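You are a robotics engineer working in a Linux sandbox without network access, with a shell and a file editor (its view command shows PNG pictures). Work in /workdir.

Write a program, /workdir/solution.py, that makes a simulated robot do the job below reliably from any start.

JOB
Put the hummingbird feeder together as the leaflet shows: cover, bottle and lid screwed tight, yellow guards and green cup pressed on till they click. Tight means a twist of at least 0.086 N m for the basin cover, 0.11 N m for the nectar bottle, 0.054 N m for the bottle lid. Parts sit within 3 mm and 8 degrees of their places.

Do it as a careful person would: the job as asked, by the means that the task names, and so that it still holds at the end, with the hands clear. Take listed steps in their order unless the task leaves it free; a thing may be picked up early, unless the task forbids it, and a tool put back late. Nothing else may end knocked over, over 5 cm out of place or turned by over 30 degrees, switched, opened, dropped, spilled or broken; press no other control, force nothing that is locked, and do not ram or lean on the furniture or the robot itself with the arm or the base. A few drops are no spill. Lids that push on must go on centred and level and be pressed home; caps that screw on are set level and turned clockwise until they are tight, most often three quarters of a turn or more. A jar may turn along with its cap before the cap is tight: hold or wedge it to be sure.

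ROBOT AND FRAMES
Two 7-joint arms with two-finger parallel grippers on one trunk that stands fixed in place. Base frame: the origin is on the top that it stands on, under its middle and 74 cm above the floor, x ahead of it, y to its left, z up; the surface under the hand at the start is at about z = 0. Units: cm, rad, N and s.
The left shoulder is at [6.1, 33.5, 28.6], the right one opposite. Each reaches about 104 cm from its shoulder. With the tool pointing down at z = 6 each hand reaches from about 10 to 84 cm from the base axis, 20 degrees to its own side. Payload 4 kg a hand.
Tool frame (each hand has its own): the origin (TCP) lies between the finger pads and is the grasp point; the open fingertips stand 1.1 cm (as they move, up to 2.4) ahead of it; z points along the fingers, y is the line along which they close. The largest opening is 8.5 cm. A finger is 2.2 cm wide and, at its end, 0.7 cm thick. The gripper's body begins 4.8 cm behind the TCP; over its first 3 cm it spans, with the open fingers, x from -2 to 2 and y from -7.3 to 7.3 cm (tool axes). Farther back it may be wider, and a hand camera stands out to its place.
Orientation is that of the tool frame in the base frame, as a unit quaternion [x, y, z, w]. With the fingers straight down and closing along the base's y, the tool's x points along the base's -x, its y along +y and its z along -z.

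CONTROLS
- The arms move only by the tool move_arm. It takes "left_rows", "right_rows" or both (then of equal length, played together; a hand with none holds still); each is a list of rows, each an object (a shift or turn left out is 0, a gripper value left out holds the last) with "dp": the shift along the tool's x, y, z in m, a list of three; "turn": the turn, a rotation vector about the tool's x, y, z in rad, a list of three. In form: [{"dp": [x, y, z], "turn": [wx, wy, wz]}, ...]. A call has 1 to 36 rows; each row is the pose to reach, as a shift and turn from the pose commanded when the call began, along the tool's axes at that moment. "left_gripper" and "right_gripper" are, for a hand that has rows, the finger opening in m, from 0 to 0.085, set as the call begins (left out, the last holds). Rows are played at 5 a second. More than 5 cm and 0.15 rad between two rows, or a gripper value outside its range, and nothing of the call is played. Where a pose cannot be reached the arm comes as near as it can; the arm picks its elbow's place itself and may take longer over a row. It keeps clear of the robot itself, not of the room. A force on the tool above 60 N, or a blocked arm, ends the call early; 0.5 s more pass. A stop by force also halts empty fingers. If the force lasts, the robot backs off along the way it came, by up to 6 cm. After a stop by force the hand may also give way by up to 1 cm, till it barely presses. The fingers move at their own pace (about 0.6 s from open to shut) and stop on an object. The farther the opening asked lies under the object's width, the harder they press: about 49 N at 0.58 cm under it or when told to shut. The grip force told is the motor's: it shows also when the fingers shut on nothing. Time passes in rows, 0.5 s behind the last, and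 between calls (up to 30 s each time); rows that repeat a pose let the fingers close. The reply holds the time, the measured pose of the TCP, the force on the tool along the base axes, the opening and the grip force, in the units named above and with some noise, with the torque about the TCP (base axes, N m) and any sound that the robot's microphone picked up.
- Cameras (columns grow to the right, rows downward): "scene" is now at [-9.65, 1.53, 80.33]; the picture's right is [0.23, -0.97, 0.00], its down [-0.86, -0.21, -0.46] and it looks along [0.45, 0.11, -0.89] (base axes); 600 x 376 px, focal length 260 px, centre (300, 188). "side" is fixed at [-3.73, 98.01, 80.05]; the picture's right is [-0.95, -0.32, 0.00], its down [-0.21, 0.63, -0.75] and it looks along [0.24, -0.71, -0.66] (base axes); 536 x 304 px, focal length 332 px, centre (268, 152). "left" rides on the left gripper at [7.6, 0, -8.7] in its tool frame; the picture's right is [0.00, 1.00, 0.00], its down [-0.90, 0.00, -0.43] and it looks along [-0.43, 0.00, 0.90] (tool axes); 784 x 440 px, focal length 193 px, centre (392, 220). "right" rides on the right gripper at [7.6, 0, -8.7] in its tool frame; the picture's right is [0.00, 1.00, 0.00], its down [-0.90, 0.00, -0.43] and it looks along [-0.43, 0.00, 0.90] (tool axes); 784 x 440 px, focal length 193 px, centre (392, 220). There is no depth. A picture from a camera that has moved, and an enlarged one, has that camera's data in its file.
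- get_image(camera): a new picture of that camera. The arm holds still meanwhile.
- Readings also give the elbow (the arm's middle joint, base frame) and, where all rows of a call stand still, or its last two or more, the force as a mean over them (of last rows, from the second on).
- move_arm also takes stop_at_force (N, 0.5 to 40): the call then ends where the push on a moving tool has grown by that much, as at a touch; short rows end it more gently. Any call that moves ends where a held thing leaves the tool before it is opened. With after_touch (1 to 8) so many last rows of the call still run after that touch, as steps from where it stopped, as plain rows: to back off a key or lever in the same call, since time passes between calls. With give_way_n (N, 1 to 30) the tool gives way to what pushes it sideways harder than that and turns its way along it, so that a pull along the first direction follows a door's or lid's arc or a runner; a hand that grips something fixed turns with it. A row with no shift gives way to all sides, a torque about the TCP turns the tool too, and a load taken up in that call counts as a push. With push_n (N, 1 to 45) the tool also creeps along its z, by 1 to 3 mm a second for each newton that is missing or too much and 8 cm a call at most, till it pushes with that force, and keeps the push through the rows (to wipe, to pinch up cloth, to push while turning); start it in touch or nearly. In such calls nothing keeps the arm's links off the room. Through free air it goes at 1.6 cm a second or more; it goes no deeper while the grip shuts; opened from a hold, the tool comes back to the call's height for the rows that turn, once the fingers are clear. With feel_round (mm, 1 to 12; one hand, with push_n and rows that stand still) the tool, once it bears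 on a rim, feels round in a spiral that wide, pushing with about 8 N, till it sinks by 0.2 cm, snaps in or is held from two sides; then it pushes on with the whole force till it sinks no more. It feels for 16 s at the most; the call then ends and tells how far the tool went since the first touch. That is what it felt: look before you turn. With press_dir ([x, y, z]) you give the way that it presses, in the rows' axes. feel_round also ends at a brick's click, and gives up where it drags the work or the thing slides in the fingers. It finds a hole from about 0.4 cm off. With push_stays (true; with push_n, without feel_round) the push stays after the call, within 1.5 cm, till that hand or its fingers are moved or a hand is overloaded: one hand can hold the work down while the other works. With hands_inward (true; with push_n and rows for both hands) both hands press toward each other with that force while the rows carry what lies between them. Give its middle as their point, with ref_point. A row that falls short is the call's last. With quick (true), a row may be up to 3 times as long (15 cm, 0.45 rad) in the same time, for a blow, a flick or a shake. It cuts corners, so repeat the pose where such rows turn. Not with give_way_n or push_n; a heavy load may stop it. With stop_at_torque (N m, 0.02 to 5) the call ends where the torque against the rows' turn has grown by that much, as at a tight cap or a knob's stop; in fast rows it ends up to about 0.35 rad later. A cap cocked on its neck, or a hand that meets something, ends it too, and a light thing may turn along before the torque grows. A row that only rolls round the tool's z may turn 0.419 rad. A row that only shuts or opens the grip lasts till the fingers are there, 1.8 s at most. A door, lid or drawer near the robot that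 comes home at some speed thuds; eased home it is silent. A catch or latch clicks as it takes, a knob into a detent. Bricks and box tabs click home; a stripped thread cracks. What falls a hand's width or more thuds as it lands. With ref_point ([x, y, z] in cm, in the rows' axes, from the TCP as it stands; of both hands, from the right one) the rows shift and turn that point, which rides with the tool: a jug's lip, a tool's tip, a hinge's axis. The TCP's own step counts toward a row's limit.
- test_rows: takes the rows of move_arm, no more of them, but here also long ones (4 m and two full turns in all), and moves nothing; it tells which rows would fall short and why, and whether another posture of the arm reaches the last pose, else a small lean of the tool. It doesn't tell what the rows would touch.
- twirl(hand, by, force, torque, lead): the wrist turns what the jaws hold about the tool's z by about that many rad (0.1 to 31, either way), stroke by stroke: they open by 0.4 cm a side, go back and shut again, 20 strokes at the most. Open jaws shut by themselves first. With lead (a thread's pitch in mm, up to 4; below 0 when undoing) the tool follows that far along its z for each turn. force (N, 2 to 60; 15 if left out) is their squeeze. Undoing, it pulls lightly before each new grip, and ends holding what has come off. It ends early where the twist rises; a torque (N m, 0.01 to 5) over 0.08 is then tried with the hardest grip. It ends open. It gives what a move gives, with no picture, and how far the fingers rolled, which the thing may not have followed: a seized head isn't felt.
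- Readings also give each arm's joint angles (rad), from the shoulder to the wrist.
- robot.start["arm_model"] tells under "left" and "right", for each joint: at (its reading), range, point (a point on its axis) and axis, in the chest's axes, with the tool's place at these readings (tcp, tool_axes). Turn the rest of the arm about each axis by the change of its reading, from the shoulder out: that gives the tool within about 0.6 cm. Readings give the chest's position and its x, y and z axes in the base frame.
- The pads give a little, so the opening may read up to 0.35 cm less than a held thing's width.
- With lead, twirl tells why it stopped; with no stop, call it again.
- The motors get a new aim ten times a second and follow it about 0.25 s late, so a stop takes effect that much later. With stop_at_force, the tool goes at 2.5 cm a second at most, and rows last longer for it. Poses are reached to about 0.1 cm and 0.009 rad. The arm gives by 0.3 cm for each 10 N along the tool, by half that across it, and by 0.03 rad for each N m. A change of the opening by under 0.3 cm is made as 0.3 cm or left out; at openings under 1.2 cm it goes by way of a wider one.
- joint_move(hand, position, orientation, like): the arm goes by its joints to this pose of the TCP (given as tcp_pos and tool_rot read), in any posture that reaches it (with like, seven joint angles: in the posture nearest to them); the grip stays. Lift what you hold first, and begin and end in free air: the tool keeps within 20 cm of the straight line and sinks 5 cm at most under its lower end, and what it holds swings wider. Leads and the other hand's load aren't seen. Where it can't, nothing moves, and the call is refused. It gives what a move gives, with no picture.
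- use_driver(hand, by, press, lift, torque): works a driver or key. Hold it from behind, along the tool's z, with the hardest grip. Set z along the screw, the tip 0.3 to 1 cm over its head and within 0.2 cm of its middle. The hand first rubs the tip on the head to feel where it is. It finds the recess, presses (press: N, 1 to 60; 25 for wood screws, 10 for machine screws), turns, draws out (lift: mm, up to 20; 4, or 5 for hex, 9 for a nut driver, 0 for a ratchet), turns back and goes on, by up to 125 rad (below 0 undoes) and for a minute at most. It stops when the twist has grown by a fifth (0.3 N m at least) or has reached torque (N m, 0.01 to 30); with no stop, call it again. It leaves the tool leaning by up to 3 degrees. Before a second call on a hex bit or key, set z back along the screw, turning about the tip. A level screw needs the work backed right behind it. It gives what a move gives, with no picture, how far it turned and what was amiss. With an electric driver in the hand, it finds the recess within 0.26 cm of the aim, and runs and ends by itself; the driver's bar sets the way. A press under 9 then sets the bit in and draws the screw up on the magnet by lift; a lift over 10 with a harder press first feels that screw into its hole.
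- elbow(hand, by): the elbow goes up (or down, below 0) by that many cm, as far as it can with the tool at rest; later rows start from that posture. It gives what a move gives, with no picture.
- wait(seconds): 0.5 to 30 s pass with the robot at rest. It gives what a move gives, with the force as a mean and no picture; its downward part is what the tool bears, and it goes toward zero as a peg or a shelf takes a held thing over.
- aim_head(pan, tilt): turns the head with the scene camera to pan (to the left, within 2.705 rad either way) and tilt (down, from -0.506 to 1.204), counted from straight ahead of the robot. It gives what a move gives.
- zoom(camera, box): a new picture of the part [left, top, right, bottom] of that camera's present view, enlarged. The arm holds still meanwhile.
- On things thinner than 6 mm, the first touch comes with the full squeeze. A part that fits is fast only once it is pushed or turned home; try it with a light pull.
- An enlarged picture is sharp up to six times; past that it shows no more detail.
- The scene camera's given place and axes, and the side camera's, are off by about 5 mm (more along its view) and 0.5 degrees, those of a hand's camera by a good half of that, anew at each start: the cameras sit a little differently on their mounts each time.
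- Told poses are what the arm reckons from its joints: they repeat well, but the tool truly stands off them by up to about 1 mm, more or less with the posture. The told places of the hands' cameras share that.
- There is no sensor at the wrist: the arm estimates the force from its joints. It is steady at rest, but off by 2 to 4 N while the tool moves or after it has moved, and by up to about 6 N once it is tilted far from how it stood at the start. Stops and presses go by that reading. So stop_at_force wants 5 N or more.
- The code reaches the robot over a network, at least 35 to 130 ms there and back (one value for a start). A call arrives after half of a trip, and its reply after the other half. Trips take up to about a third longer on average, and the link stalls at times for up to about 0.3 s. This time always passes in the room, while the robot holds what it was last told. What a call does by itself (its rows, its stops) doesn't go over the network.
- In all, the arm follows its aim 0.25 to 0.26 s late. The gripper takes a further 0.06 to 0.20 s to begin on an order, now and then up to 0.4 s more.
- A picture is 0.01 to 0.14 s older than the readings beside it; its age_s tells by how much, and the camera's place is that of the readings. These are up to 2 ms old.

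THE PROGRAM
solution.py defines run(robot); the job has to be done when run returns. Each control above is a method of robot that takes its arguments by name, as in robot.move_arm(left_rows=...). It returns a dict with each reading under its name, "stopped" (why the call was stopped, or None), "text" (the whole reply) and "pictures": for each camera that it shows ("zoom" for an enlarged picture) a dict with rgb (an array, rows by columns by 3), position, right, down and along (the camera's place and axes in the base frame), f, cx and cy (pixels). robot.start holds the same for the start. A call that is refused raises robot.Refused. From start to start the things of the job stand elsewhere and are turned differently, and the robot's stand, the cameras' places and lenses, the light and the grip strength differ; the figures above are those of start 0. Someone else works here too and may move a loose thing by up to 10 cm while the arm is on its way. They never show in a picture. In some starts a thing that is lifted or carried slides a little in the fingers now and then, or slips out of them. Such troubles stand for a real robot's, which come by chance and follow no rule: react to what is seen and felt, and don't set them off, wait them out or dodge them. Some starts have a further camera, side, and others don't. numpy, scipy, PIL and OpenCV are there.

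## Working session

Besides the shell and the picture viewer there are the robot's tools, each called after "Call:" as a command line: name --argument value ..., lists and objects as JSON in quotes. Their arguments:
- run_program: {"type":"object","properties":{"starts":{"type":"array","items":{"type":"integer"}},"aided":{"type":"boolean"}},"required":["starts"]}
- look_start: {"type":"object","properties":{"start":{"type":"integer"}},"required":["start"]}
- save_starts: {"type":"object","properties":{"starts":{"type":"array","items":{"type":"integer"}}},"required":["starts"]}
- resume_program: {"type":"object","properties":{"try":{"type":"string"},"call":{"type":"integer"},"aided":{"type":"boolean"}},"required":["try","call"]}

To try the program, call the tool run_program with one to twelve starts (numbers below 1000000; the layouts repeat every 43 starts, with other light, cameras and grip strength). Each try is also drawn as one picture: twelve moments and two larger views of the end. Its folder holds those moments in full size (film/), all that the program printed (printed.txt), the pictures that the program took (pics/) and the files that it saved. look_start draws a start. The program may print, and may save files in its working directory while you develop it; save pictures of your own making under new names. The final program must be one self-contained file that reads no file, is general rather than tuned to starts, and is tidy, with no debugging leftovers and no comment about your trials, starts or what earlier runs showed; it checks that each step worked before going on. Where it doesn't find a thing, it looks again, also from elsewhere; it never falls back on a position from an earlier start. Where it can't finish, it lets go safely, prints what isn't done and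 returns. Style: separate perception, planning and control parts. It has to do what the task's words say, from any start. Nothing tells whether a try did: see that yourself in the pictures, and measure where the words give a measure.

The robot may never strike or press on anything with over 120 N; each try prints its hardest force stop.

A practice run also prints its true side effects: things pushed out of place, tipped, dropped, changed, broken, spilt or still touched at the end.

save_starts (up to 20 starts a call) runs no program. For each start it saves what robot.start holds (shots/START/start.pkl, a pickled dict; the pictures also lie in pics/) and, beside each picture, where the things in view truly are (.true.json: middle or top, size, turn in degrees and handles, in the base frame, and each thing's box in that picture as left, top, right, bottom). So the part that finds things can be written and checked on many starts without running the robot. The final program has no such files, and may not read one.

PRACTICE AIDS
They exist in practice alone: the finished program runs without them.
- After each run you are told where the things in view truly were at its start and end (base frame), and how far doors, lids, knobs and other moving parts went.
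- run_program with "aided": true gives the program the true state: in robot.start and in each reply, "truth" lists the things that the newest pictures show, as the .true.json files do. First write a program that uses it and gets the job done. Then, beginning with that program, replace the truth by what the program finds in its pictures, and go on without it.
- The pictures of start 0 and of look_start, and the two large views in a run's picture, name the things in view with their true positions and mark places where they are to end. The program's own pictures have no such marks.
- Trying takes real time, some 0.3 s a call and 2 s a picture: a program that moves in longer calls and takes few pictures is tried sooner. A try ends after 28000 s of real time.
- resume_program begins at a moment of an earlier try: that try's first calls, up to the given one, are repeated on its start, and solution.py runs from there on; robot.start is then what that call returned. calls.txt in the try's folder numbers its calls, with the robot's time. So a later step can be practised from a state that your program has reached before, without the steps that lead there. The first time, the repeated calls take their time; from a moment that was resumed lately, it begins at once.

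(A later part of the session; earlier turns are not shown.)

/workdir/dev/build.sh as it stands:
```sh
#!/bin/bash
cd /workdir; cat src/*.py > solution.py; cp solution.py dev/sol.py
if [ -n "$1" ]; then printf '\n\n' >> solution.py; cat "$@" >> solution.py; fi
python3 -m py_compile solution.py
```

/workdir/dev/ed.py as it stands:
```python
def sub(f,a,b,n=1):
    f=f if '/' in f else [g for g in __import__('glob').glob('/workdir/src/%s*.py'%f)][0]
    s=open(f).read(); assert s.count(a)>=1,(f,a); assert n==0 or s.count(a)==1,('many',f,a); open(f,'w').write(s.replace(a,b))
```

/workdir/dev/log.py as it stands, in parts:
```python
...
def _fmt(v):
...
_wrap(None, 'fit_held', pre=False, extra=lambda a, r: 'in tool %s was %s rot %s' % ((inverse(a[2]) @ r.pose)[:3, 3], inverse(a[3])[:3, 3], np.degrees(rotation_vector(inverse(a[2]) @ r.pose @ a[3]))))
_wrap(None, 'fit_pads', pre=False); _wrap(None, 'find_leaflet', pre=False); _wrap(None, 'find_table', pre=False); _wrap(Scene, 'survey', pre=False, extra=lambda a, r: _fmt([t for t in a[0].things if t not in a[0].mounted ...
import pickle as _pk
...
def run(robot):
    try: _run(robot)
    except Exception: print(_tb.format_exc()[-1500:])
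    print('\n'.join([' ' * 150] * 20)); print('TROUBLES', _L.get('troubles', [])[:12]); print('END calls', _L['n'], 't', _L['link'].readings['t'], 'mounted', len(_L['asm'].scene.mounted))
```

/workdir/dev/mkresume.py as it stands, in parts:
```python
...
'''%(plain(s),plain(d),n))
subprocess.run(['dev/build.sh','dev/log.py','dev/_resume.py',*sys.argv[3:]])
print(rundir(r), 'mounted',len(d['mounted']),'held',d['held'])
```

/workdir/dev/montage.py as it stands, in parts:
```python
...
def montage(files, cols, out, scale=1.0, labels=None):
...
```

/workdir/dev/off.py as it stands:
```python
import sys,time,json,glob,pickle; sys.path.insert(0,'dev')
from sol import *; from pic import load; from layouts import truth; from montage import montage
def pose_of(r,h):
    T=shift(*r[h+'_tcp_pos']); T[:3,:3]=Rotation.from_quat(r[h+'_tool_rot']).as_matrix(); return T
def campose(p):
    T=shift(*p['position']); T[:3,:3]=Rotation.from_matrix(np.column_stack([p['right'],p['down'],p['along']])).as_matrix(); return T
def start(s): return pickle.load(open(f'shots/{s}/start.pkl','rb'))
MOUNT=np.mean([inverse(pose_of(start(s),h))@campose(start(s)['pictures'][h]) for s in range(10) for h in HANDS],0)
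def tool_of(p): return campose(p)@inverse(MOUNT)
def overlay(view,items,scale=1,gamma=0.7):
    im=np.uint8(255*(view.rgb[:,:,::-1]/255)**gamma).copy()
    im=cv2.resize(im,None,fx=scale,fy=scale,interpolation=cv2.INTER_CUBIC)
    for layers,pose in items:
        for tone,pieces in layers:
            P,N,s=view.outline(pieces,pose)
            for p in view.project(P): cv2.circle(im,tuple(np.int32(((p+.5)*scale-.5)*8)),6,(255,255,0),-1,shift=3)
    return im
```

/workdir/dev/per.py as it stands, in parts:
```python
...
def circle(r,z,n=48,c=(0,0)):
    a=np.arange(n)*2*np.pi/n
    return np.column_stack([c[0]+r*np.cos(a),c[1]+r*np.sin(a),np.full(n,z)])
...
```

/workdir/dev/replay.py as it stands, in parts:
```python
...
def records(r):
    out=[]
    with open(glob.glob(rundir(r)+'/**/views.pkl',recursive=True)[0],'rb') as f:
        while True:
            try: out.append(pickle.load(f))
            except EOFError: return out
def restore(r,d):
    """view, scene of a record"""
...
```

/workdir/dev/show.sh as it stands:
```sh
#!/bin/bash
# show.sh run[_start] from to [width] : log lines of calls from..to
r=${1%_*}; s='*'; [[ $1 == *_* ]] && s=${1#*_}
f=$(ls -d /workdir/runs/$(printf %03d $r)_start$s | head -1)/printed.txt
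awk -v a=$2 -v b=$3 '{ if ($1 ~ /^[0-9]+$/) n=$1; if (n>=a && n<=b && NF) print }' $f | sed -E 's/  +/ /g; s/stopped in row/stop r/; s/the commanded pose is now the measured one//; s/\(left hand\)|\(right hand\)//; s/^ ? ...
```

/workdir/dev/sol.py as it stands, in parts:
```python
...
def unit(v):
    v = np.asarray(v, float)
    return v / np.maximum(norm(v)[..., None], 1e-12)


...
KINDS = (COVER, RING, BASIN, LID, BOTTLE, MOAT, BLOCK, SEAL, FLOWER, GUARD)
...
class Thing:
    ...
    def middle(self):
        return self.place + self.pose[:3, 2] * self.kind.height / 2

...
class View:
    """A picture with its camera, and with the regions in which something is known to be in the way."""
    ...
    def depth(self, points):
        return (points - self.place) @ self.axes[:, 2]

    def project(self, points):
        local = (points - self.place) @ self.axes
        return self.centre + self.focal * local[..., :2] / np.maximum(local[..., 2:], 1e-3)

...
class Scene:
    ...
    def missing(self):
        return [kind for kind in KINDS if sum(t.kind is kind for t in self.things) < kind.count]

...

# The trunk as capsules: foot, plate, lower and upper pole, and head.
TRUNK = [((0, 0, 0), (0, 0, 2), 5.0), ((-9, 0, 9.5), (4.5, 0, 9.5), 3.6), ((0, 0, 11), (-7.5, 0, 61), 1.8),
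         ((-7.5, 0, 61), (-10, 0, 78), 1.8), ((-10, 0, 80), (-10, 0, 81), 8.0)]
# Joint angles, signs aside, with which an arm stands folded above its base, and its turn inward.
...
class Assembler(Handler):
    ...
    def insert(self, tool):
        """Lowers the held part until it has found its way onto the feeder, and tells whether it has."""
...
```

View /workdir/view/m.png

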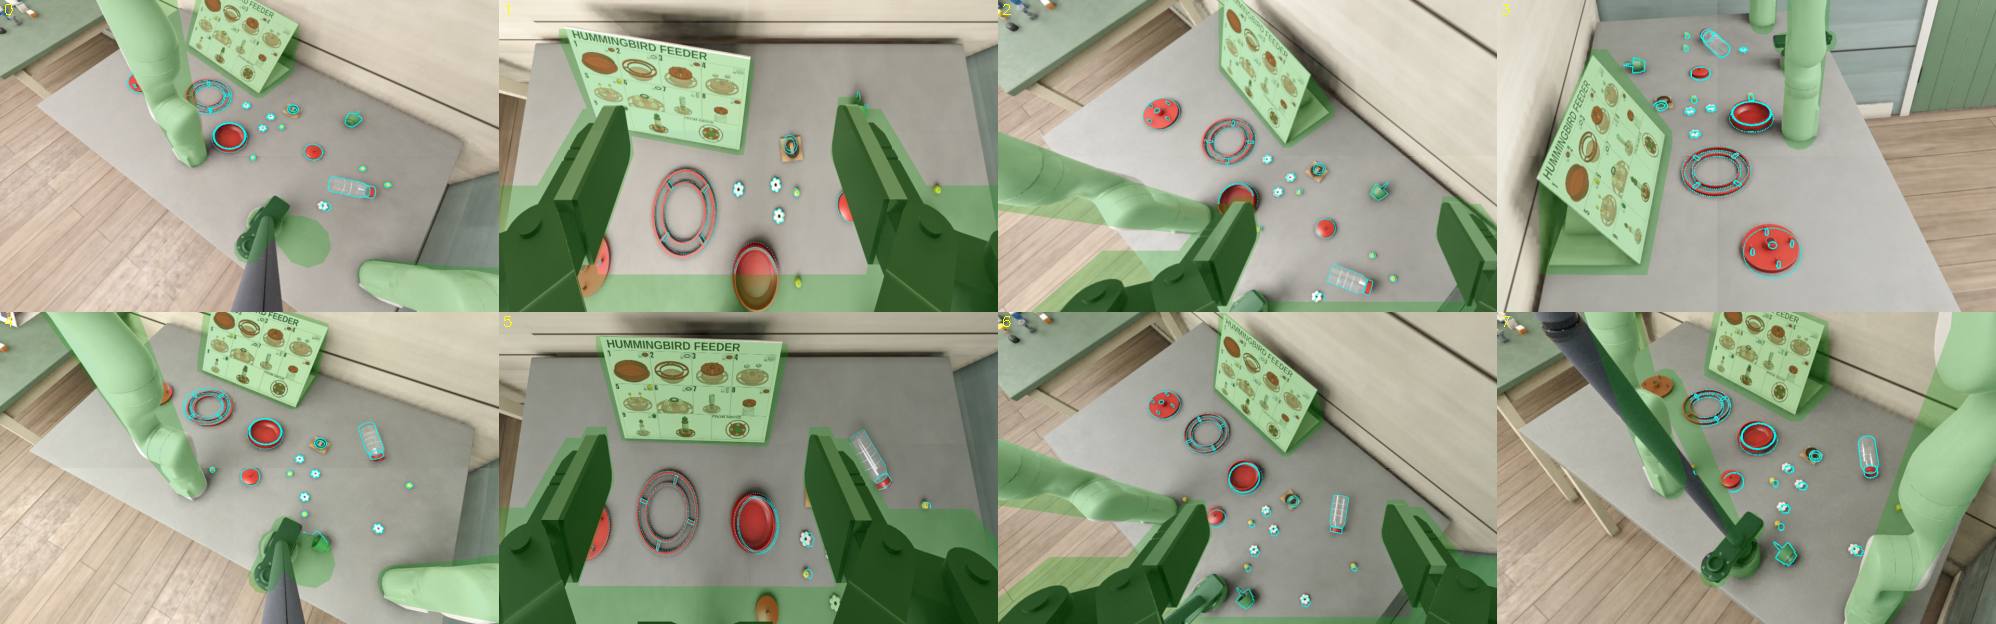

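```bash
cd /workdir && cat > /tmp/t.py <<'E'
import sys; sys.path.insert(0,'dev')
from replay import *
from scipy.optimize import least_squares
# pole pixels in montage coordinates (each tile 960x600 scaled .52)
obs=[('51_48',4,0,1,[(258,585),(259,620)]),('51_44',4,0,0,[(262,255),(256,308)]),('51_48',7,3,1,[(1558,325),(1625,425),(1700,520)])]
rays=[]
for r,i,cx,cy,P in obs:
    v,_=restore(r,records(r)[i]); H,W=v.clear.shape
    for x,y in P:
        px=np.array([(x-cx*499)/499*W,(y-cy*312)/312*H]); rays.append((v.place,unit(v.axes@np.append((px-v.centre)/v.focal,1))))
def res(p):
    a=np.array([p[0],0,11]); d=unit(np.array([p[1],0,80])-a)
    return [(o-a)@unit(np.cross(d,u)) for o,u in rays]
f=least_squares(res,[0,-12]); print(f.x,f.fun.round(1),rays[0][0],rays[-1][0])
E
python3 /tmp/t.py; python3 - <<'E'
import sys; sys.path.insert(0,'/workdir/dev')
from ed import sub
sub('35','''        for small in (False, True):
''','''        for kinds in [KINDS[:3]] + [(kind,) for kind in KINDS[3:]]:
''')
sub('35','''[kind for kind in self.missing() if (kind.radius < 2.2) == small]''','''[kind for kind in kinds if kind in self.missing()]''')
E
```

```text
[ -4.75778603 -17.91785528] [-1.5 -0.6  0.9  0.4 -0.2  0.4  0.1] [-10.25   2.99  80.28] [-28.73 -31.55  89.85]
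```

```bash
cd /workdir && cat > /tmp/t.py <<'E'
import sys; sys.path.insert(0,'dev')
from off import *
ims=[]
for s,c in ((5,'side'),(8,'side'),(10,'side'),(16,'side'),(2,'side'),(1,'scene')):
    v=View(start(s)['pictures'][c]); im=overlay(v,[])
    for (x0,x1),col in (((0,-10),(0,0,255)),((0,-17),(0,255,0)),((-3,-19),(255,255,0))):
        P=np.linspace((x0,0,11),(x1,0,80),24); P=P[v.depth(P)>1]
        for p in v.project(P): cv2.circle(im,tuple(np.int32(p)),1,col,-1)
    ims.append(cv2.resize(im,(600,360)))
montage(ims,3,'view/m.png',1)
E
python3 /tmp/t.py
```

```text
(no output)
```

View /workdir/view/m.png

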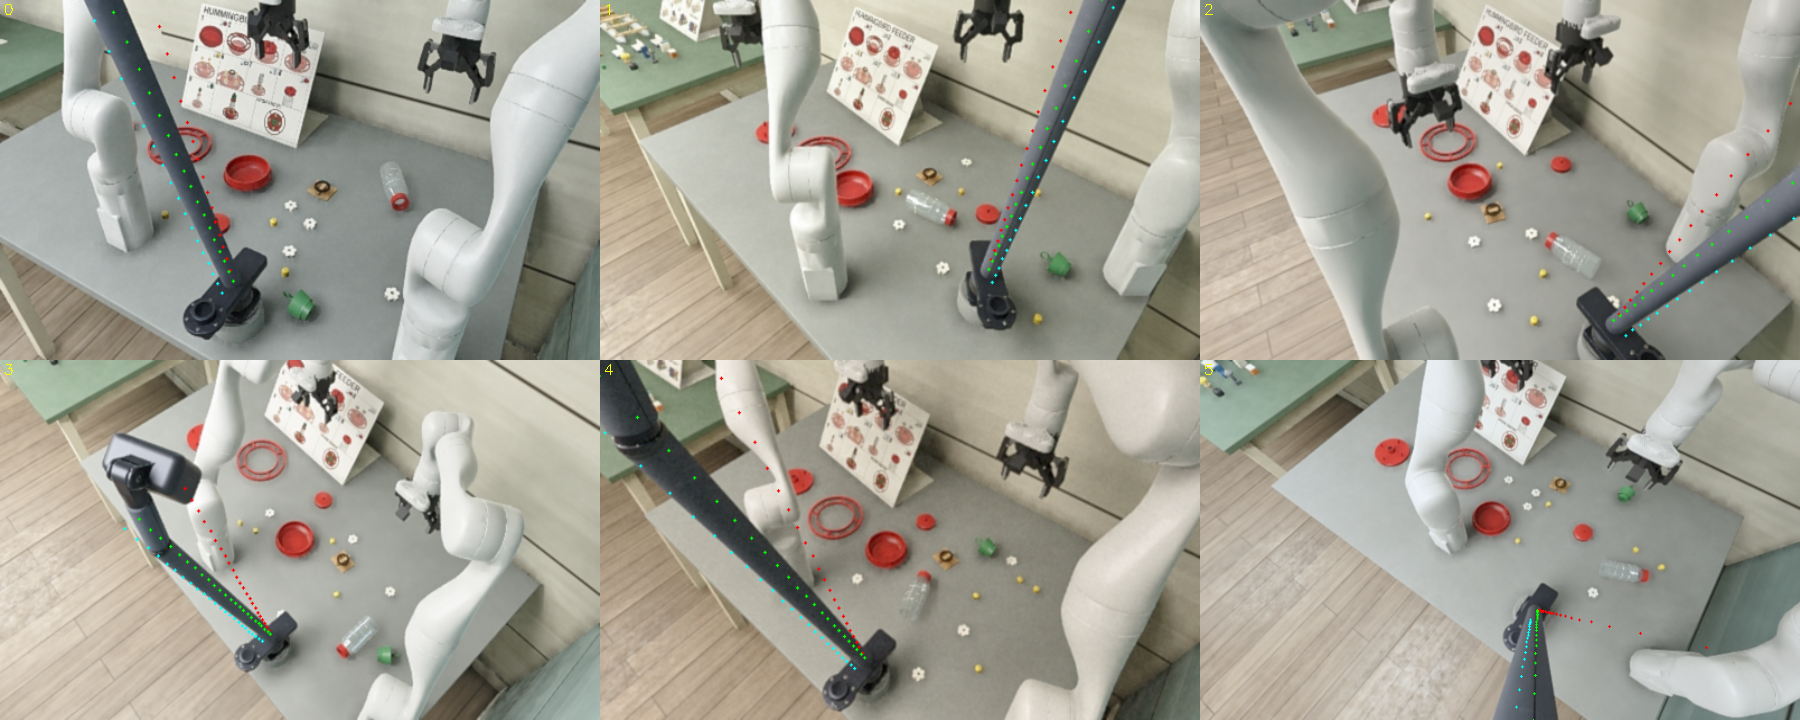

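```bash
cd /workdir && python3 - <<'E'
import sys; sys.path.insert(0,'/workdir/dev')
from ed import sub
sub('45','''foot, plate, lower and upper pole, and head.''','foot, plate, pole and head.')
sub('45','''((0, 0, 11), (-7.5, 0, 61), 1.8),
         ((-7.5, 0, 61), (-10, 0, 78), 1.8), ((-10, 0, 80), (-10, 0, 81), 8.0)]''','''((0, 0, 11), (-15, 0, 70), 1.8),
         ((-14, 0, 78), (-14, 0, 81), 8.0)]''')
sub('dev/log.py',"print('\\n'.join([' ' * 150] * 20))","print(' ' * 3000)")
sub('dev/log.py',"""_fmt([t for t in a[0].things if t not in a[0].mounted]) + ' missing""","""' '.join('%s%s%.1f' % (t.kind.name.split()[-1][:4], t.middle[:2].round(), t.score) for t in a[0].things if t not in a[0].mounted) + ' missing""")
E
dev/build.sh dev/log.py
```

```text
(no output)
```

Call:
run_program --starts '[1,3,5,8,22,34]' --aided true

```text
start 1: the program did not end by itself; ended at 90 s after 70 calls; force stops 0; side effects: none; picture: runs/052_start1/film.png
truly, at the start (base frame, cm): feeder basin middle [18.5, 26.9, 1.7], turned -90.0 degrees; perch ring middle [30.0, 46.5, 0.5], turned 177.0 degrees; port flower middle [15.8, -11.4, 0.4], turned 163.0 degrees; port flower middle [34.7, 31.3, 0.4], turned 170.0 degrees; port flower middle [29.4, 20.1, 0.4], turned -73.0 degrees; port flower middle [35.6, 20.8, 0.4], turned -107.0 degrees; seal ring middle [43.1, 15.9, 1.5], turned -85.0 degrees; basin cover middle [20.5, 72.0, 1.5], turned 7.0 degrees; bee guard middle [17.0, 15.7, 0.7], turned -97.0 degrees; bee guard middle [34.7, -24.5, 0.7], turned -31.0 degrees; bee guard middle [34.1, 15.0, 0.7], turned 42.0 degrees; bee guard middle [35.5, -15.6, 0.7], turned 68.0 degrees; nectar bottle middle [25.9, -15.4, 2.6], turned 157.0 degrees;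 bottle lid middle [31.4, 0.6, 1.2], turned -135.0 degrees; ant moat middle [52.3, -3.9, 2.4], turned -120.0 degrees; leaflet middle [55.2, 50.6, 13.3], turned -98.0 degrees
truly, at the end (base frame, cm): feeder basin middle [18.5, 26.9, 1.7], turned -90.0 degrees; perch ring middle [30.0, 46.5, 0.5], turned 177.0 degrees; port flower middle [15.8, -11.4, 0.4], turned 163.0 degrees; port flower middle [34.7, 31.3, 0.4], turned 170.0 degrees; port flower middle [29.4, 20.1, 0.4], turned -73.0 degrees; port flower middle [35.6, 20.8, 0.4], turned -107.0 degrees; seal ring middle [43.1, 15.9, 1.5], turned -85.0 degrees; basin cover middle [20.5, 72.0, 1.5], turned 7.0 degrees; bee guard middle [17.0, 15.7, 0.7], turned -97.0 degrees; bee guard middle [34.7, -24.5, 0.7], turned -31.0 degrees; bee guard middle [34.1, 15.0, 0.7], turned 42.0 degrees; bee guard middle [35.5, -15.6, 0.7], turned 68.0 degrees; nectar bottle middle [25.9, -15.4, 2.6], turned 157.0 degrees; bottle lid middle [31.4, 0.6, 1.2], turned -135.0 degrees; ant moat middle [52.3, -3.9, 2.4], turned -120.0 degrees; leaflet middle [55.2, 50.6, 13.3], turned -98.0 degrees
   1    0.0  < fit_pads [-0.2  -0.09  0.58]  
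   2    0.0  < fit_pads [-0.41  0.08  0.44]  
   2    0.0  < find_leaflet P([46.06 51.76  0.  ] y-8)  (11.9s cpu)
   2    0.0  < find_table P([27. 28.  0.] y-0)  (1.8s cpu)
   2    0.0  > search
   3   21.9     . l J  [42.6, 32.88, 76.16] F [-2.8, 1.3, -1.7] Tz -0.36 w 8.51 g 0.0 q3,7 0.223 0.012 
   4   29.4     . r J  [32.72, -7.92, 76.08] F [-0.2, 2.4, -1.1] Tz -0.42 w 8.51 g 0.1 q3,7 0.093 0.005 
   9   30.5   < find_table P([27. 28.  0.] y-0)  (1.5s cpu)
  25   30.5   < survey None ring[30. 46.]1.8 basi[18. 28.]1.3 cove[20. 71.]0.9 lid[31.  1.]1.3 bott[ 26. -15.]1.2 moat[52. -3.]1.1 ring[44. 17.]0.8 flow[35. 22.]1.8 flow[30. 20.]1.8 flow[35. 32.]1.7 guar[34. 16.]1.8 guar[ 35. -15.]1.3 guar[ 34. -24.]1.3 guar[17. 16.]0.9 missing ['drying block', 'port flower'] (10.8s cpu)
  31   45.6   < survey None ring[30. 46.]2.5 basi[18. 27.]2.1 cove[20. 71.]1.6 lid[31.  1.]2.1 bott[ 26. -15.]1.5 moat[52. -3.]1.8 bloc[43. 16.]2.1 flow[35. 21.]2.5 flow[29. 21.]2.5 flow[34. 32.]2.5 guar[34. 16.]2.5 guar[ 35. -15.]2.1 guar[ 34. -24.]1.6 guar[17. 16.]1.6 missing ['seal ring', 'port flower'] (4.9s cpu)
  37   52.5   < survey None ring[30. 46.]2.9 basi[18. 28.]2.5 cove[20. 71.]1.6 lid[31.  1.]2.5 bott[ 26. -15.]1.9 moat[52. -3.]2.3 bloc[43. 16.]2.8 flow[34. 32.]2.9 flow[29. 21.]2.7 flow[35. 22.]2.3 flow[ 16. -11.]0.6 guar[34. 16.]3.0 guar[ 35. -15.]2.5 guar[ 35. -24.]2.1 guar[17. 17.]2.1 missing ['seal ring'] (5.3s cpu)
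  38   62.2     . l J  [18.28, -0.85, 31.92] F [-0.4, 1.3, 0.7] Tz 0.1 w 8.51 g 0.0 q3,7 -0.042 0.0 
  48   62.2   < survey None basi[19. 27.]3.4 ring[30. 46.]3.3 cove[20. 71.]1.6 lid[32.  1.]3.3 bott[ 26. -15.]2.8 moat[52. -3.]2.7 bloc[43. 16.]3.2 flow[36. 21.]3.6 flow[30. 20.]3.5 flow[35. 32.]3.1 flow[ 16. -11.]2.2 guar[34. 15.]3.9 guar[ 36. -16.]3.0 guar[17. 16.]3.0 guar[ 35. -24.]2.5 missing ['seal ring'] (9.8s cpu)
  49   75.0     . l J  [35.53, 12.36, 32.0] F [-1.4, 1.3, -0.3] Tz 0.0 w 8.51 g 0.1 q3,7 0.012 0.007 
  59   75.0   < survey None ring[30. 46.]4.2 basi[18. 28.]4.1 cove[20. 71.]1.6 lid[32.  1.]3.9 bott[ 26. -15.]3.6 moat[52. -3.]3.5 bloc[43. 16.]4.1 flow[35. 22.]4.8 flow[30. 20.]4.4 flow[35. 31.]4.2 flow[ 16. -11.]3.4 guar[34. 15.]4.8 guar[ 36. -15.]3.9 guar[17. 16.]3.9 guar[ 35. -24.]3.4 missing ['seal ring'] (11.0s cpu)
  60   89.3     . l J  [42.06, 33.05, 31.99] F [-2.5, 2.5, -0.5] Tz -0.12 w 8.51 g 0.2 q3,7 0.037 0.012

start 3: the program ran to its end; ended at 1518 s after 1200 calls; force stops 0; side effects: none; picture: runs/052_start3/film.png
truly, at the start (base frame, cm): feeder basin middle [51.8, 1.4, 1.7], turned 178.0 degrees; perch ring middle [76.6, 10.1, 0.5], turned -103.0 degrees; port flower middle [42.8, 11.5, 0.4], turned 3.0 degrees; port flower middle [31.6, -7.6, 0.4], turned 50.0 degrees; port flower middle [14.2, -23.3, 0.4], turned 161.0 degrees; port flower middle [26.8, 21.2, 0.4], turned -142.0 degrees; seal ring middle [40.1, -6.9, 1.5], turned -173.0 degrees; basin cover middle [95.7, -7.9, 1.5], turned -94.0 degrees; bee guard middle [37.6, 17.3, 0.7], turned -78.0 degrees; bee guard middle [50.1, 15.8, 0.7], turned -171.0 degrees; bee guard middle [60.6, 7.9, 0.7], turned 77.0 degrees; nectar bottle middle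 [11.7, 3.4, 2.6], turned 50.0 degrees; bottle lid middle [63.8, -15.9, 1.2], turned -166.0 degrees; ant moat middle [36.5, 1.7, 2.4], turned -144.0 degrees; drying block middle [40.1, -6.9, 0.7], turned -173.0 degrees; leaflet middle [73.5, -32.1, 13.3], turned 179.0 degrees
truly, at the end (base frame, cm): perch ring middle [52.4, 1.9, 2.1], turned -163.0 degrees; port flower middle [52.9, 6.2, 4.2], turned -22.0 degrees; port flower middle [56.7, 1.3, 4.2], turned 10.0 degrees; port flower middle [51.8, -2.5, 4.2], turned -112.0 degrees; port flower middle [48.0, 2.4, 4.2], turned 172.0 degrees; seal ring middle [40.1, -6.9, 1.5], turned -173.0 degrees; basin cover middle [52.3, 1.8, 4.0], turned -7.0 degrees; bee guard middle [52.8, 6.2, 5.3], turned 167.0 degrees; bee guard middle [51.8, -2.5, 5.3], turned -122.0 degrees; bee guard middle [47.9, 2.4, 5.3], turned 33.0 degrees; bee guard middle [56.7, 1.3, 5.3], turned -129.0 degrees; nectar bottle middle [11.7, 3.4, 2.6], turned 50.0 degrees; bottle lid middle [63.8, -15.9, 1.2], turned -166.0 degrees; ant moat middle [36.5, 1.7, 2.4], turned -144.0 degrees
                                                                                                                                                                                                                                                                                                                                                                                                                                                                                                                                                                                                                                                                                                                                                                                                                                                                                                                                                                                                                                                                                                                                                                                                                                                                                                                   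                                                                                                                                                                                                                                                                                                                                                                                                                                                                                                                                                                                                                                                                                                                                                                                                                   
TROUBLES ["329 the bee guard doesn't click", "357 the bee guard doesn't click", "382 the bee guard doesn't click", "409 the bee guard doesn't click", '584 the seal ring is nowhere to be seen', '707 the seal ring is nowhere to be seen', '830 the seal ring is nowhere to be seen', '953 the seal ring is nowhere to be seen', '1076 the seal ring is nowhere to be seen', '1199 the seal ring is nowhere to be seen']
END calls 1200 t 1518.4 mounted 11

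start 5: the program ran to its end; ended at 1022 s after 506 calls; force stops 0; side effects: none; picture: runs/052_start5/film.png
truly, at the start (base frame, cm): feeder basin middle [34.4, 21.0, 1.7], turned 149.0 degrees; perch ring middle [36.4, 45.2, 0.5], turned 117.0 degrees; port flower middle [28.0, -0.4, 0.4], turned -55.0 degrees; port flower middle [19.2, -23.6, 0.4], turned 61.0 degrees; port flower middle [30.9, 6.3, 0.4], turned -83.0 degrees; port flower middle [18.6, -0.4, 0.4], turned -172.0 degrees; seal ring middle [39.6, 2.4, 1.5], turned -95.0 degrees; basin cover middle [32.9, 67.2, 1.5], turned 29.0 degrees; bee guard middle [13.7, 30.2, 0.7], turned 51.0 degrees; bee guard middle [13.3, -2.6, 0.7], turned 31.0 degrees; bee guard middle [24.1, 7.0, 0.7], turned 103.0 degrees; bee guard middle [37.7, -28.5, 0.7], turned 166.0 degrees; nectar bottle middle [47.1, -13.6, 2.6], turned 22.0 degrees; bottle lid middle [17.2, 17.9, 1.2], turned -62.0 degrees; ant moat middle [7.0, -8.8, 2.4], turned -146.0 degrees; drying block middle [39.6, 2.4, 0.7], turned -95.0 degrees
truly, at the end (base frame, cm): feeder basin middle [33.8, 20.8, 1.7], turned 99.0 degrees; perch ring middle [33.9, 20.9, 2.1], turned 75.0 degrees; port flower middle [30.3, 23.4, 4.2], turned 66.0 degrees; port flower middle [37.4, 18.2, 4.2], turned -173.0 degrees; port flower middle [36.5, 24.3, 4.2], turned -126.0 degrees; port flower middle [31.2, 17.3, 4.2], turned -25.0 degrees; seal ring middle [39.6, 2.4, 1.5], turned -95.0 degrees; basin cover middle [33.8, 20.8, 4.0], turned -36.0 degrees; bee guard middle [24.3, 8.0, 0.7], turned 71.0 degrees; bee guard middle [13.3, -2.6, 0.7], turned 31.0 degrees; bee guard middle [30.3, 23.4, 5.3], turned 77.0 degrees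; nectar bottle middle [47.1, -13.6, 2.6], turned 22.0 degrees; bottle lid middle [17.2, 17.9, 1.2], turned -62.0 degrees; ant moat middle [7.0, -8.8, 2.4], turned -146.0 degrees
                                                                                                                                                                                                                                                                                                                                                                                                                                                                                                                                                                                                                                                                                                                                                                                                                                                                                                                                                                                                                                                                                                                                                                                                                                                                                                                                                                                                                                                                                                                                                                                                                                                                                                                                                                                                                                                                                                                                                                                                                                                                                                                                                                                                                                                                
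TROUBLES ["275 the bee guard doesn't click", "303 the bee guard doesn't click", "365 the bee guard doesn't click", "391 the bee guard doesn't click", "418 the bee guard doesn't click", "444 the bee guard doesn't click", "472 the bee guard doesn't click", "497 the bee guard doesn't click"]
END calls 506 t 1021.9 mounted 8

start 8: the simulator could not run this start; take another

start 22: the simulator could not run this start; take another

start 34: the program ran to its end; ended at 920 s after 424 calls; force stops 0; side effects: none; picture: runs/052_start34/film.png
truly, at the start (base frame, cm): feeder basin middle [40.6, 51.3, 1.7], turned -106.0 degrees; perch ring middle [55.7, 30.6, 0.5], turned -63.0 degrees; port flower middle [33.6, 15.1, 0.4], turned -101.0 degrees; port flower middle [33.0, 27.5, 0.4], turned -64.0 degrees; port flower middle [0.5, -9.8, 0.4], turned -176.0 degrees; port flower middle [31.5, 2.4, 0.4], turned 65.0 degrees; seal ring middle [40.3, 2.0, 1.5], turned -121.0 degrees; basin cover middle [65.7, 58.2, 1.5], turned 110.0 degrees; bee guard middle [25.5, 3.4, 0.7], turned 83.0 degrees; bee guard middle [48.9, 8.0, 0.7], turned 19.0 degrees; bee guard middle [38.6, 11.5, 0.7], turned 59.0 degrees; bee guard middle [35.5, 7.5, 0.7], turned 19.0 degrees; nectar bottle middle [5.3, 12.7, 2.6], turned -144.0 degrees; bottle lid middle [45.7, 14.0, 1.2], turned -42.0 degrees; ant moat middle [20.9, -3.0, 2.4], turned 132.0 degrees; drying block middle [40.3, 2.0, 0.7], turned -121.0 degrees
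truly, at the end (base frame, cm): feeder basin middle [40.3, 51.5, 1.7], turned -142.0 degrees; perch ring middle [40.4, 51.6, 2.1], turned -110.0 degrees; port flower middle [43.9, 53.9, 4.2], turned -69.0 degrees; port flower middle [37.9, 55.2, 4.2], turned -13.0 degrees; port flower middle [42.7, 47.9, 4.2], turned 4.0 degrees; port flower middle [36.6, 49.2, 4.2], turned -104.0 degrees; seal ring middle [40.3, 2.0, 1.5], turned -121.0 degrees; basin cover middle [40.3, 51.5, 4.0], turned 123.0 degrees; bee guard middle [33.9, 66.4, 0.7], turned 10.0 degrees; nectar bottle middle [5.3, 12.7, 2.6], turned -144.0 degrees; bottle lid middle [45.7, 14.0, 1.2], turned -42.0 degrees; ant moat middle [20.9, -3.0, 2.4], turned 132.0 degrees
                                                                                                                                                                                                                                                                                                                                                                                                                                                                                                                                                                                                                                                                                                                                                                                                                                                                                                                                                                                                                                                                                                                                                                                                                                                                                                                                                                                                                                                                                                                                                                                                                                                                                                                   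                                                                                                                                                                                                                                                                                                                                                                                                                                                                                                                                                                                                                    
TROUBLES ["278 the bee guard doesn't click", "307 the bee guard doesn't click", "334 the bee guard doesn't click", "360 the bee guard doesn't click", "387 the bee guard doesn't click", "415 the bee guard doesn't click"]
END calls 424 t 920.1 mounted 8
```

```bash
cd /workdir; free -m; cat /sys/fs/cgroup/memory.max 2>/dev/null; ls runs | tail -5; tail -3 runs/052_start1/calls.txt | cut -c1-200; dev/show.sh 52_34 258 280 190
```

```text
               total        used        free      shared  buff/cache   available
Mem:            3984         286        3788          13          66        3697
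Swap:              0           0           0
052_start22
052_start3
052_start34
052_start5
052_start8
68 89.9 s zoom
69 89.9 s zoom
70 90.0 s zoom
258 . l 2r {gripper: 0.0233} [42.84,47.62,7.05] F [-0.1,1.4,-1.4] Tz 0.02 w 2.33 g 0.1 
259 . l 4r [42.86,47.59,11.67] F [0.8,1.1,-2.0] Tz -0.1 w 2.33 g 0.1 
259 > inspect guard [42.88 47.7 ] z4.60 y90 t0.0 s7.94 TRUE [42.9,47.7] y144.0 t0 z[4.6,6.0]
260 < track_feeder True cover [40.7 51.52] z2.58 y30 t0.0 s7.13 TRUE [40.7,51.5] y120.0 t0 z[2.6,5.5] best 0.74 
260 < inspect None guard [42.88 47.7 ] z4.60 y90 t0.0 s7.94 TRUE [42.9,47.7] y144.0 t0 z[4.6,6.0] 
260 > mount bee guard
260 > fetch guard [49.03 8.4 ] z0.00 y0 t0.0 s7.94 TRUE [48.9,8.0] y19.0 t0 z[0.0,1.4]
260 < next_move Move(left c2.0 lean0 goal None) 
261 . l J [48.99,8.37,8.65] F [-0.3,3.1,-2.2] Tz 0.15 w 2.33 g 0.2 
261 > confirm guard [49.03 8.4 ] z0.00 y0 t0.0 s7.94 TRUE [48.9,8.0] y19.0 t0 z[0.0,1.4]
262 < update 
 lid [45.72 13.99] z0.00 y0 t0.0 s7.95 TRUE [45.7,14.0] y-42.0 t0 z[0.0,2.4]
 guard [48.88 8.06] z0.00 y0 t0.0 s7.94 TRUE [48.9,8.0] y19.0 t0 z[0.0,1.4] missing [] 
262 < next_move Move(left c1.8 lean0 goal None) 
262 > close_on guard [48.88 8.06] z0.00 y0 t0.0 s7.94 TRUE [48.9,8.0] y19.0 t0 z[0.0,1.4] P([0. 0. 2.69] y120)
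263 . l 1r [48.93,8.08,8.78] F [-0.4,3.6,-1.5] Tz 0.05 w 2.33 g 0.2 
264 . l 9r {saf: 12} [48.9,8.07,4.2] F [1.0,4.0,-0.3] Tz 0.11 w 2.33 g 0.0 
265 . l 4r {saf: 10} [48.81,8.09,2.68] F [0.5,2.9,-0.5] Tz -0.07 w 2.33 g 0.1 
266 . l 6r {gripper: 0.0058} [48.83,8.08,2.72] F [0.5,2.7,-0.2] Tz -0.09 w 1.48 g 41.3 
267 . l 5r [48.92,8.01,8.72] F [0.9,2.5,-1.5] Tz 0.01 w 1.48 g 40.2 
267 > line_up
268 . l J [35.91,48.28,9.57] F [-0.7,1.1,-1.4] Tz 0.05 w 1.48 g 40.7 
268 > sight_feeder
269 < track_feeder True cover [40.69 51.53] z2.58 y30 t0.0 s7.13 TRUE [40.7,51.5] y120.0 t0 z[2.6,5.5] best 0.84 
269 < fit_held guard [35.93 48.29] z6.86 y-73 t0.2 s1.00 TRUE [35.9,48.2] y-54.0 t0 z[6.9,8.3] in tool [ 0.02 -0. 2.71] was [-0.04 -0. 2.72] rot [-0. 0.01 0. ] 
269 < fit_held guard [36.02 48.39] z7.05 y-73 t0.2 s1.00 TRUE [35.9,48.2] y-54.0 t0 z[6.9,8.3] in tool [ 0.15 -0.01 2.52] was [-0.04 -0. 2.72] rot [0. 0. 0.] 
269 < line_up P([36.87 49.3 2.71] y47) 
269 > insert P([36.87 49.3 2.71] y47)
270 . l 1r [36.79,49.32,9.63] F [-1.5,0.6,-0.4] Tz -0.02 w 1.48 g 40.4 
271 . l 2r [36.92,49.28,8.49] F [-1.2,2.3,-0.3] Tz 0.0 w 1.48 g 39.9 
272 . l 5r [36.87,49.28,8.46] F [-1.0,1.6,-1.4] Tz 0.01 w 1.48 g 40.3 
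273 . l 6r {saf: 6} [36.9,49.32,7.45] F [-0.7,2.8,0.9] Tz -0.1 w 1.48 g 40.4 
273 > press_home 1
274 . l 5r {push_n: 16} [36.95,49.35,7.42] F [-4.0,3.1,16.2] Tz -0.08 w 1.48 g 40.6 
275 . l 5r {push_n: 22} [36.97,49.36,7.39] F [-3.8,2.3,20.7] Tz -0.09 w 1.45 g 40.4 
276 . l 5r {push_n: 29} [37.01,49.38,6.97] F [-2.6,0.3,26.1] Tz -0.05 w 1.45 g 39.6 
277 . l 5r {push_n: 36} [37.03,49.4,6.96] F [-4.7,-0.8,36.6] Tz -0.07 w 1.45 g 39.1 
278 . l 3r {push_n: 3} [36.99,49.38,7.02] F [2.2,2.5,3.4] Tz -0.02 w 1.45 g 39.6 
278 !! TROUBLE press_home the bee guard doesnt click
278 > put_away
278 > set_down P([42. 36. 0.] y120)
279 . l J [36.98,49.36,9.99] F [-1.6,0.8,-3.0] Tz -0.01 w 1.45 g 39.2 
280 . l J [42.02,36.02,7.73] F [-0.4,2.1,-1.3] Tz -0.09 w 1.45 g 39.2 
```

```bash
cd /workdir && for s in 3 5 34; do echo == $s; grep -A8 "> press_home" runs/052_start$s/printed.txt | grep -E "push_n|snap" | sed -E 's/  +/ /g; s/q3,7 [-0-9.]+ [-0-9.]+//; s/Tz [-0-9.]+//' | awk '{$2=""; print}' | cut -c1-110 | head -24; done
```

```text
== 3
283  . l 5r {'push_n': 16} [47.86, 2.12, 7.43] F [-3.0, 2.8, 14.9] w 1.47 g 29.8
284  . l 5r {'push_n': 22} [47.89, 2.1, 7.23] F [-5.1, 2.9, 19.1] w 1.47 g 30.0
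285  . l 5r {'push_n': 29} [47.89, 2.1, 6.97] F [-3.1, 5.9, 27.1] w 1.47 g 28.7 heard: snap
286  . l 3r {'push_n': 3} [47.91, 2.09, 6.98] F [-0.2, -2.4, 3.1] w 1.47 g 28.6
305  . l 5r {'push_n': 16} [51.38, -3.28, 7.39] F [-3.5, 1.7, 15.6] w 1.47 g 36.3
306  . l 5r {'push_n': 22} [51.41, -3.35, 7.27] F [-5.3, 3.3, 22.6] w 1.47 g 35.8 heard: snap
307  . l 3r {'push_n': 3} [51.4, -3.14, 7.28] F [3.4, -0.5, 4.3] w 1.47 g 36.1
325  . l 5r {'push_n': 16} [52.66, 5.64, 7.35] F [-5.0, 2.9, 14.7] w 1.44 g 31.6
326  . l 5r {'push_n': 22} [52.71, 5.63, 7.32] F [-7.2, 4.3, 21.4] w 1.44 g 31.8
327  . l 5r {'push_n': 29} [52.77, 5.54, 6.98] F [-4.8, 2.6, 25.8] w 1.44 g 30.8
328  . l 5r {'push_n': 36} [52.9, 5.51, 6.97] F [-7.1, 5.0, 38.1] w 1.44 g 31.2
329  . l 3r {'push_n': 3} [52.81, 5.54, 7.0] F [1.8, -0.5, 6.4] w 1.44 g 31.0
353  . l 5r {'push_n': 16} [52.64, 5.67, 7.37] F [-2.3, 2.4, 16.2] w 1.44 g 35.1
354  . l 5r {'push_n': 22} [52.68, 5.66, 7.36] F [-4.3, 3.5, 21.5] w 1.44 g 35.3
355  . l 5r {'push_n': 29} [52.73, 5.63, 7.29] F [-5.3, 3.8, 28.7] w 1.44 g 34.9
356  . l 5r {'push_n': 36} [52.74, 5.57, 6.94] F [-8.0, 3.6, 35.7] w 1.47 g 35.6
357  . l 3r {'push_n': 3} [52.6, 5.65, 6.97] F [1.0, -1.0, 2.5] w 1.47 g 34.8
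378  . l 5r {'push_n': 16} [52.57, 5.89, 7.39] F [-3.9, 1.1, 15.5] w 1.47 g 34.7
379  . l 5r {'push_n': 22} [52.63, 5.88, 7.37] F [-5.9, 2.3, 22.3] w 1.47 g 35.0
380  . l 5r {'push_n': 29} [52.64, 5.86, 7.3] F [-6.9, 2.8, 28.4] w 1.47 g 35.5
381  . l 5r {'push_n': 36} [52.68, 5.78, 6.95] F [-9.5, 4.5, 36.5] w 1.47 g 35.3
382  . l 3r {'push_n': 3} [52.58, 5.89, 6.96] F [2.5, -0.6, 4.1] w 1.47 g 35.2
405  . l 5r {'push_n': 16} [52.52, 6.01, 7.41] F [-0.8, 1.1, 16.0] w 1.47 g 34.8
406  . l 5r {'push_n': 22} [52.58, 5.99, 7.39] F [-2.6, 2.1, 21.3] w 1.47 g 35.0
== 5
271  . r 5r {'push_n': 16} [30.58, 23.19, 7.45] F [-2.0, -2.9, 15.5] w 1.44 g 39.1
272  . r 5r {'push_n': 22} [30.56, 23.27, 7.37] F [-3.6, -4.7, 21.9] w 1.44 g 39.3
273  . r 5r {'push_n': 29} [30.49, 23.43, 7.02] F [-4.6, -6.5, 27.3] w 1.44 g 38.0
274  . r 5r {'push_n': 36} [30.51, 23.52, 7.01] F [-5.6, -8.3, 35.8] w 1.44 g 38.2
275  . r 3r {'push_n': 3} [30.65, 23.33, 7.06] F [0.0, 2.5, 4.5] w 1.44 g 37.5
299  . r 5r {'push_n': 16} [30.58, 23.29, 7.44] F [-3.6, -2.5, 16.9] w 1.44 g 35.0
300  . r 5r {'push_n': 22} [30.56, 23.37, 7.37] F [-4.0, -3.1, 21.5] w 1.44 g 34.6
301  . r 5r {'push_n': 29} [30.55, 23.44, 7.02] F [-6.2, -6.2, 29.9] w 1.44 g 34.4
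302  . r 5r {'push_n': 36} [30.58, 23.53, 6.99] F [-5.3, -6.0, 35.4] w 1.44 g 33.8
303  . r 3r {'push_n': 3} [30.64, 23.4, 7.05] F [-0.8, 3.8, 5.6] w 1.44 g 33.9
326  . r 5r {'push_n': 16} [30.63, 23.37, 7.42] F [-2.8, -4.0, 15.5] w 1.44 g 43.8
327  . r 5r {'push_n': 22} [30.63, 23.48, 7.39] F [-4.0, -5.5, 22.2] w 1.44 g 43.7
328  . r 5r {'push_n': 29} [30.58, 23.57, 7.22] F [-5.9, -4.8, 28.5] w 1.44 g 43.5 heard: snap
329  . r 3r {'push_n': 3} [30.67, 23.51, 7.24] F [-1.1, 4.2, 3.5] w 1.44 g 43.1
361  . r 5r {'push_n': 16} [31.98, 17.55, 7.44] F [-1.1, -4.5, 16.0] w 1.47 g 44.1
362  . r 5r {'push_n': 22} [32.01, 17.59, 7.43] F [-2.1, -6.5, 22.6] w 1.47 g 43.7
363  . r 5r {'push_n': 29} [32.12, 17.73, 7.01] F [-2.5, -6.0, 24.4] w 1.47 g 43.9
364  . r 5r {'push_n': 36} [32.15, 17.79, 6.97] F [-3.8, -8.8, 35.6] w 1.47 g 43.6
365  . r 3r {'push_n': 3} [32.1, 17.73, 7.02] F [2.1, 3.1, 5.0] w 1.47 g 42.8
387  . r 5r {'push_n': 16} [31.89, 17.54, 7.43] F [-1.9, -4.1, 16.0] w 1.47 g 43.5
388  . r 5r {'push_n': 22} [31.92, 17.59, 7.42] F [-1.4, -4.2, 20.3] w 1.47 g 43.1
389  . r 5r {'push_n': 29} [32.04, 17.7, 7.01] F [-2.7, -4.5, 26.5] w 1.44 g 42.0
390  . r 5r {'push_n': 36} [32.09, 17.75, 6.98] F [-3.3, -7.5, 35.4] w 1.44 g 42.2
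391  . r 3r {'push_n': 3} [32.0, 17.65, 7.03] F [2.0, 2.7, 2.5] w 1.44 g 41.8
== 34
255  . l 5r {'push_n': 16} [42.95, 47.59, 7.38] F [-4.0, -0.4, 16.1] w 1.48 g 38.7
256  . l 5r {'push_n': 22} [42.96, 47.58, 7.23] F [-4.7, 0.4, 21.7] w 1.48 g 38.1 heard: snap
257  . l 3r {'push_n': 3} [42.93, 47.6, 7.24] F [-0.5, 3.6, 2.5] w 1.48 g 37.9
274  . l 5r {'push_n': 16} [36.95, 49.35, 7.42] F [-4.0, 3.1, 16.2] w 1.48 g 40.6
275  . l 5r {'push_n': 22} [36.97, 49.36, 7.39] F [-3.8, 2.3, 20.7] w 1.45 g 40.4
276  . l 5r {'push_n': 29} [37.01, 49.38, 6.97] F [-2.6, 0.3, 26.1] w 1.45 g 39.6
277  . l 5r {'push_n': 36} [37.03, 49.4, 6.96] F [-4.7, -0.8, 36.6] w 1.45 g 39.1
278  . l 3r {'push_n': 3} [36.99, 49.38, 7.02] F [2.2, 2.5, 3.4] w 1.45 g 39.6
303  . l 5r {'push_n': 16} [38.39, 55.39, 7.59] F [-4.6, -1.0, 16.4] w 1.48 g 31.5
304  . l 5r {'push_n': 22} [38.39, 55.41, 7.37] F [-3.9, -0.4, 20.1] w 1.48 g 31.6
305  . l 5r {'push_n': 29} [38.39, 55.5, 6.98] F [-6.3, -1.9, 29.4] w 1.48 g 31.5
306  . l 5r {'push_n': 36} [38.43, 55.49, 6.97] F [-7.2, -1.6, 35.7] w 1.48 g 32.3
307  . l 3r {'push_n': 3} [38.43, 55.41, 7.02] F [-0.6, 1.7, 3.1] w 1.48 g 31.6
330  . l 5r {'push_n': 16} [36.77, 49.36, 7.36] F [-2.3, 2.3, 15.4] w 1.45 g 39.7
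331  . l 5r {'push_n': 22} [36.78, 49.36, 7.35] F [-3.4, 1.6, 22.5] w 1.45 g 39.9
332  . l 5r {'push_n': 29} [36.85, 49.41, 6.99] F [-4.2, 1.4, 25.0] w 1.45 g 40.3
333  . l 5r {'push_n': 36} [36.88, 49.42, 6.94] F [-6.1, 0.1, 34.4] w 1.45 g 39.6
334  . l 3r {'push_n': 3} [36.83, 49.39, 7.0] F [0.4, 2.8, 2.4] w 1.45 g 39.1
356  . l 5r {'push_n': 16} [38.16, 55.33, 7.4] F [-4.3, 0.2, 16.2] w 1.45 g 32.4
357  . l 5r {'push_n': 22} [38.18, 55.35, 7.37] F [-4.3, 0.6, 21.7] w 1.45 g 32.3
358  . l 5r {'push_n': 29} [38.19, 55.4, 6.97] F [-5.8, -0.8, 29.2] w 1.45 g 32.0
359  . l 5r {'push_n': 36} [38.21, 55.45, 6.96] F [-6.8, -1.4, 35.5] w 1.45 g 31.2
360  . l 3r {'push_n': 3} [38.16, 55.35, 7.0] F [0.5, 3.0, 2.4] w 1.45 g 31.6
383  . l 5r {'push_n': 16} [36.7, 49.21, 7.34] F [-1.4, 0.6, 14.2] w 1.45 g 39.6
```

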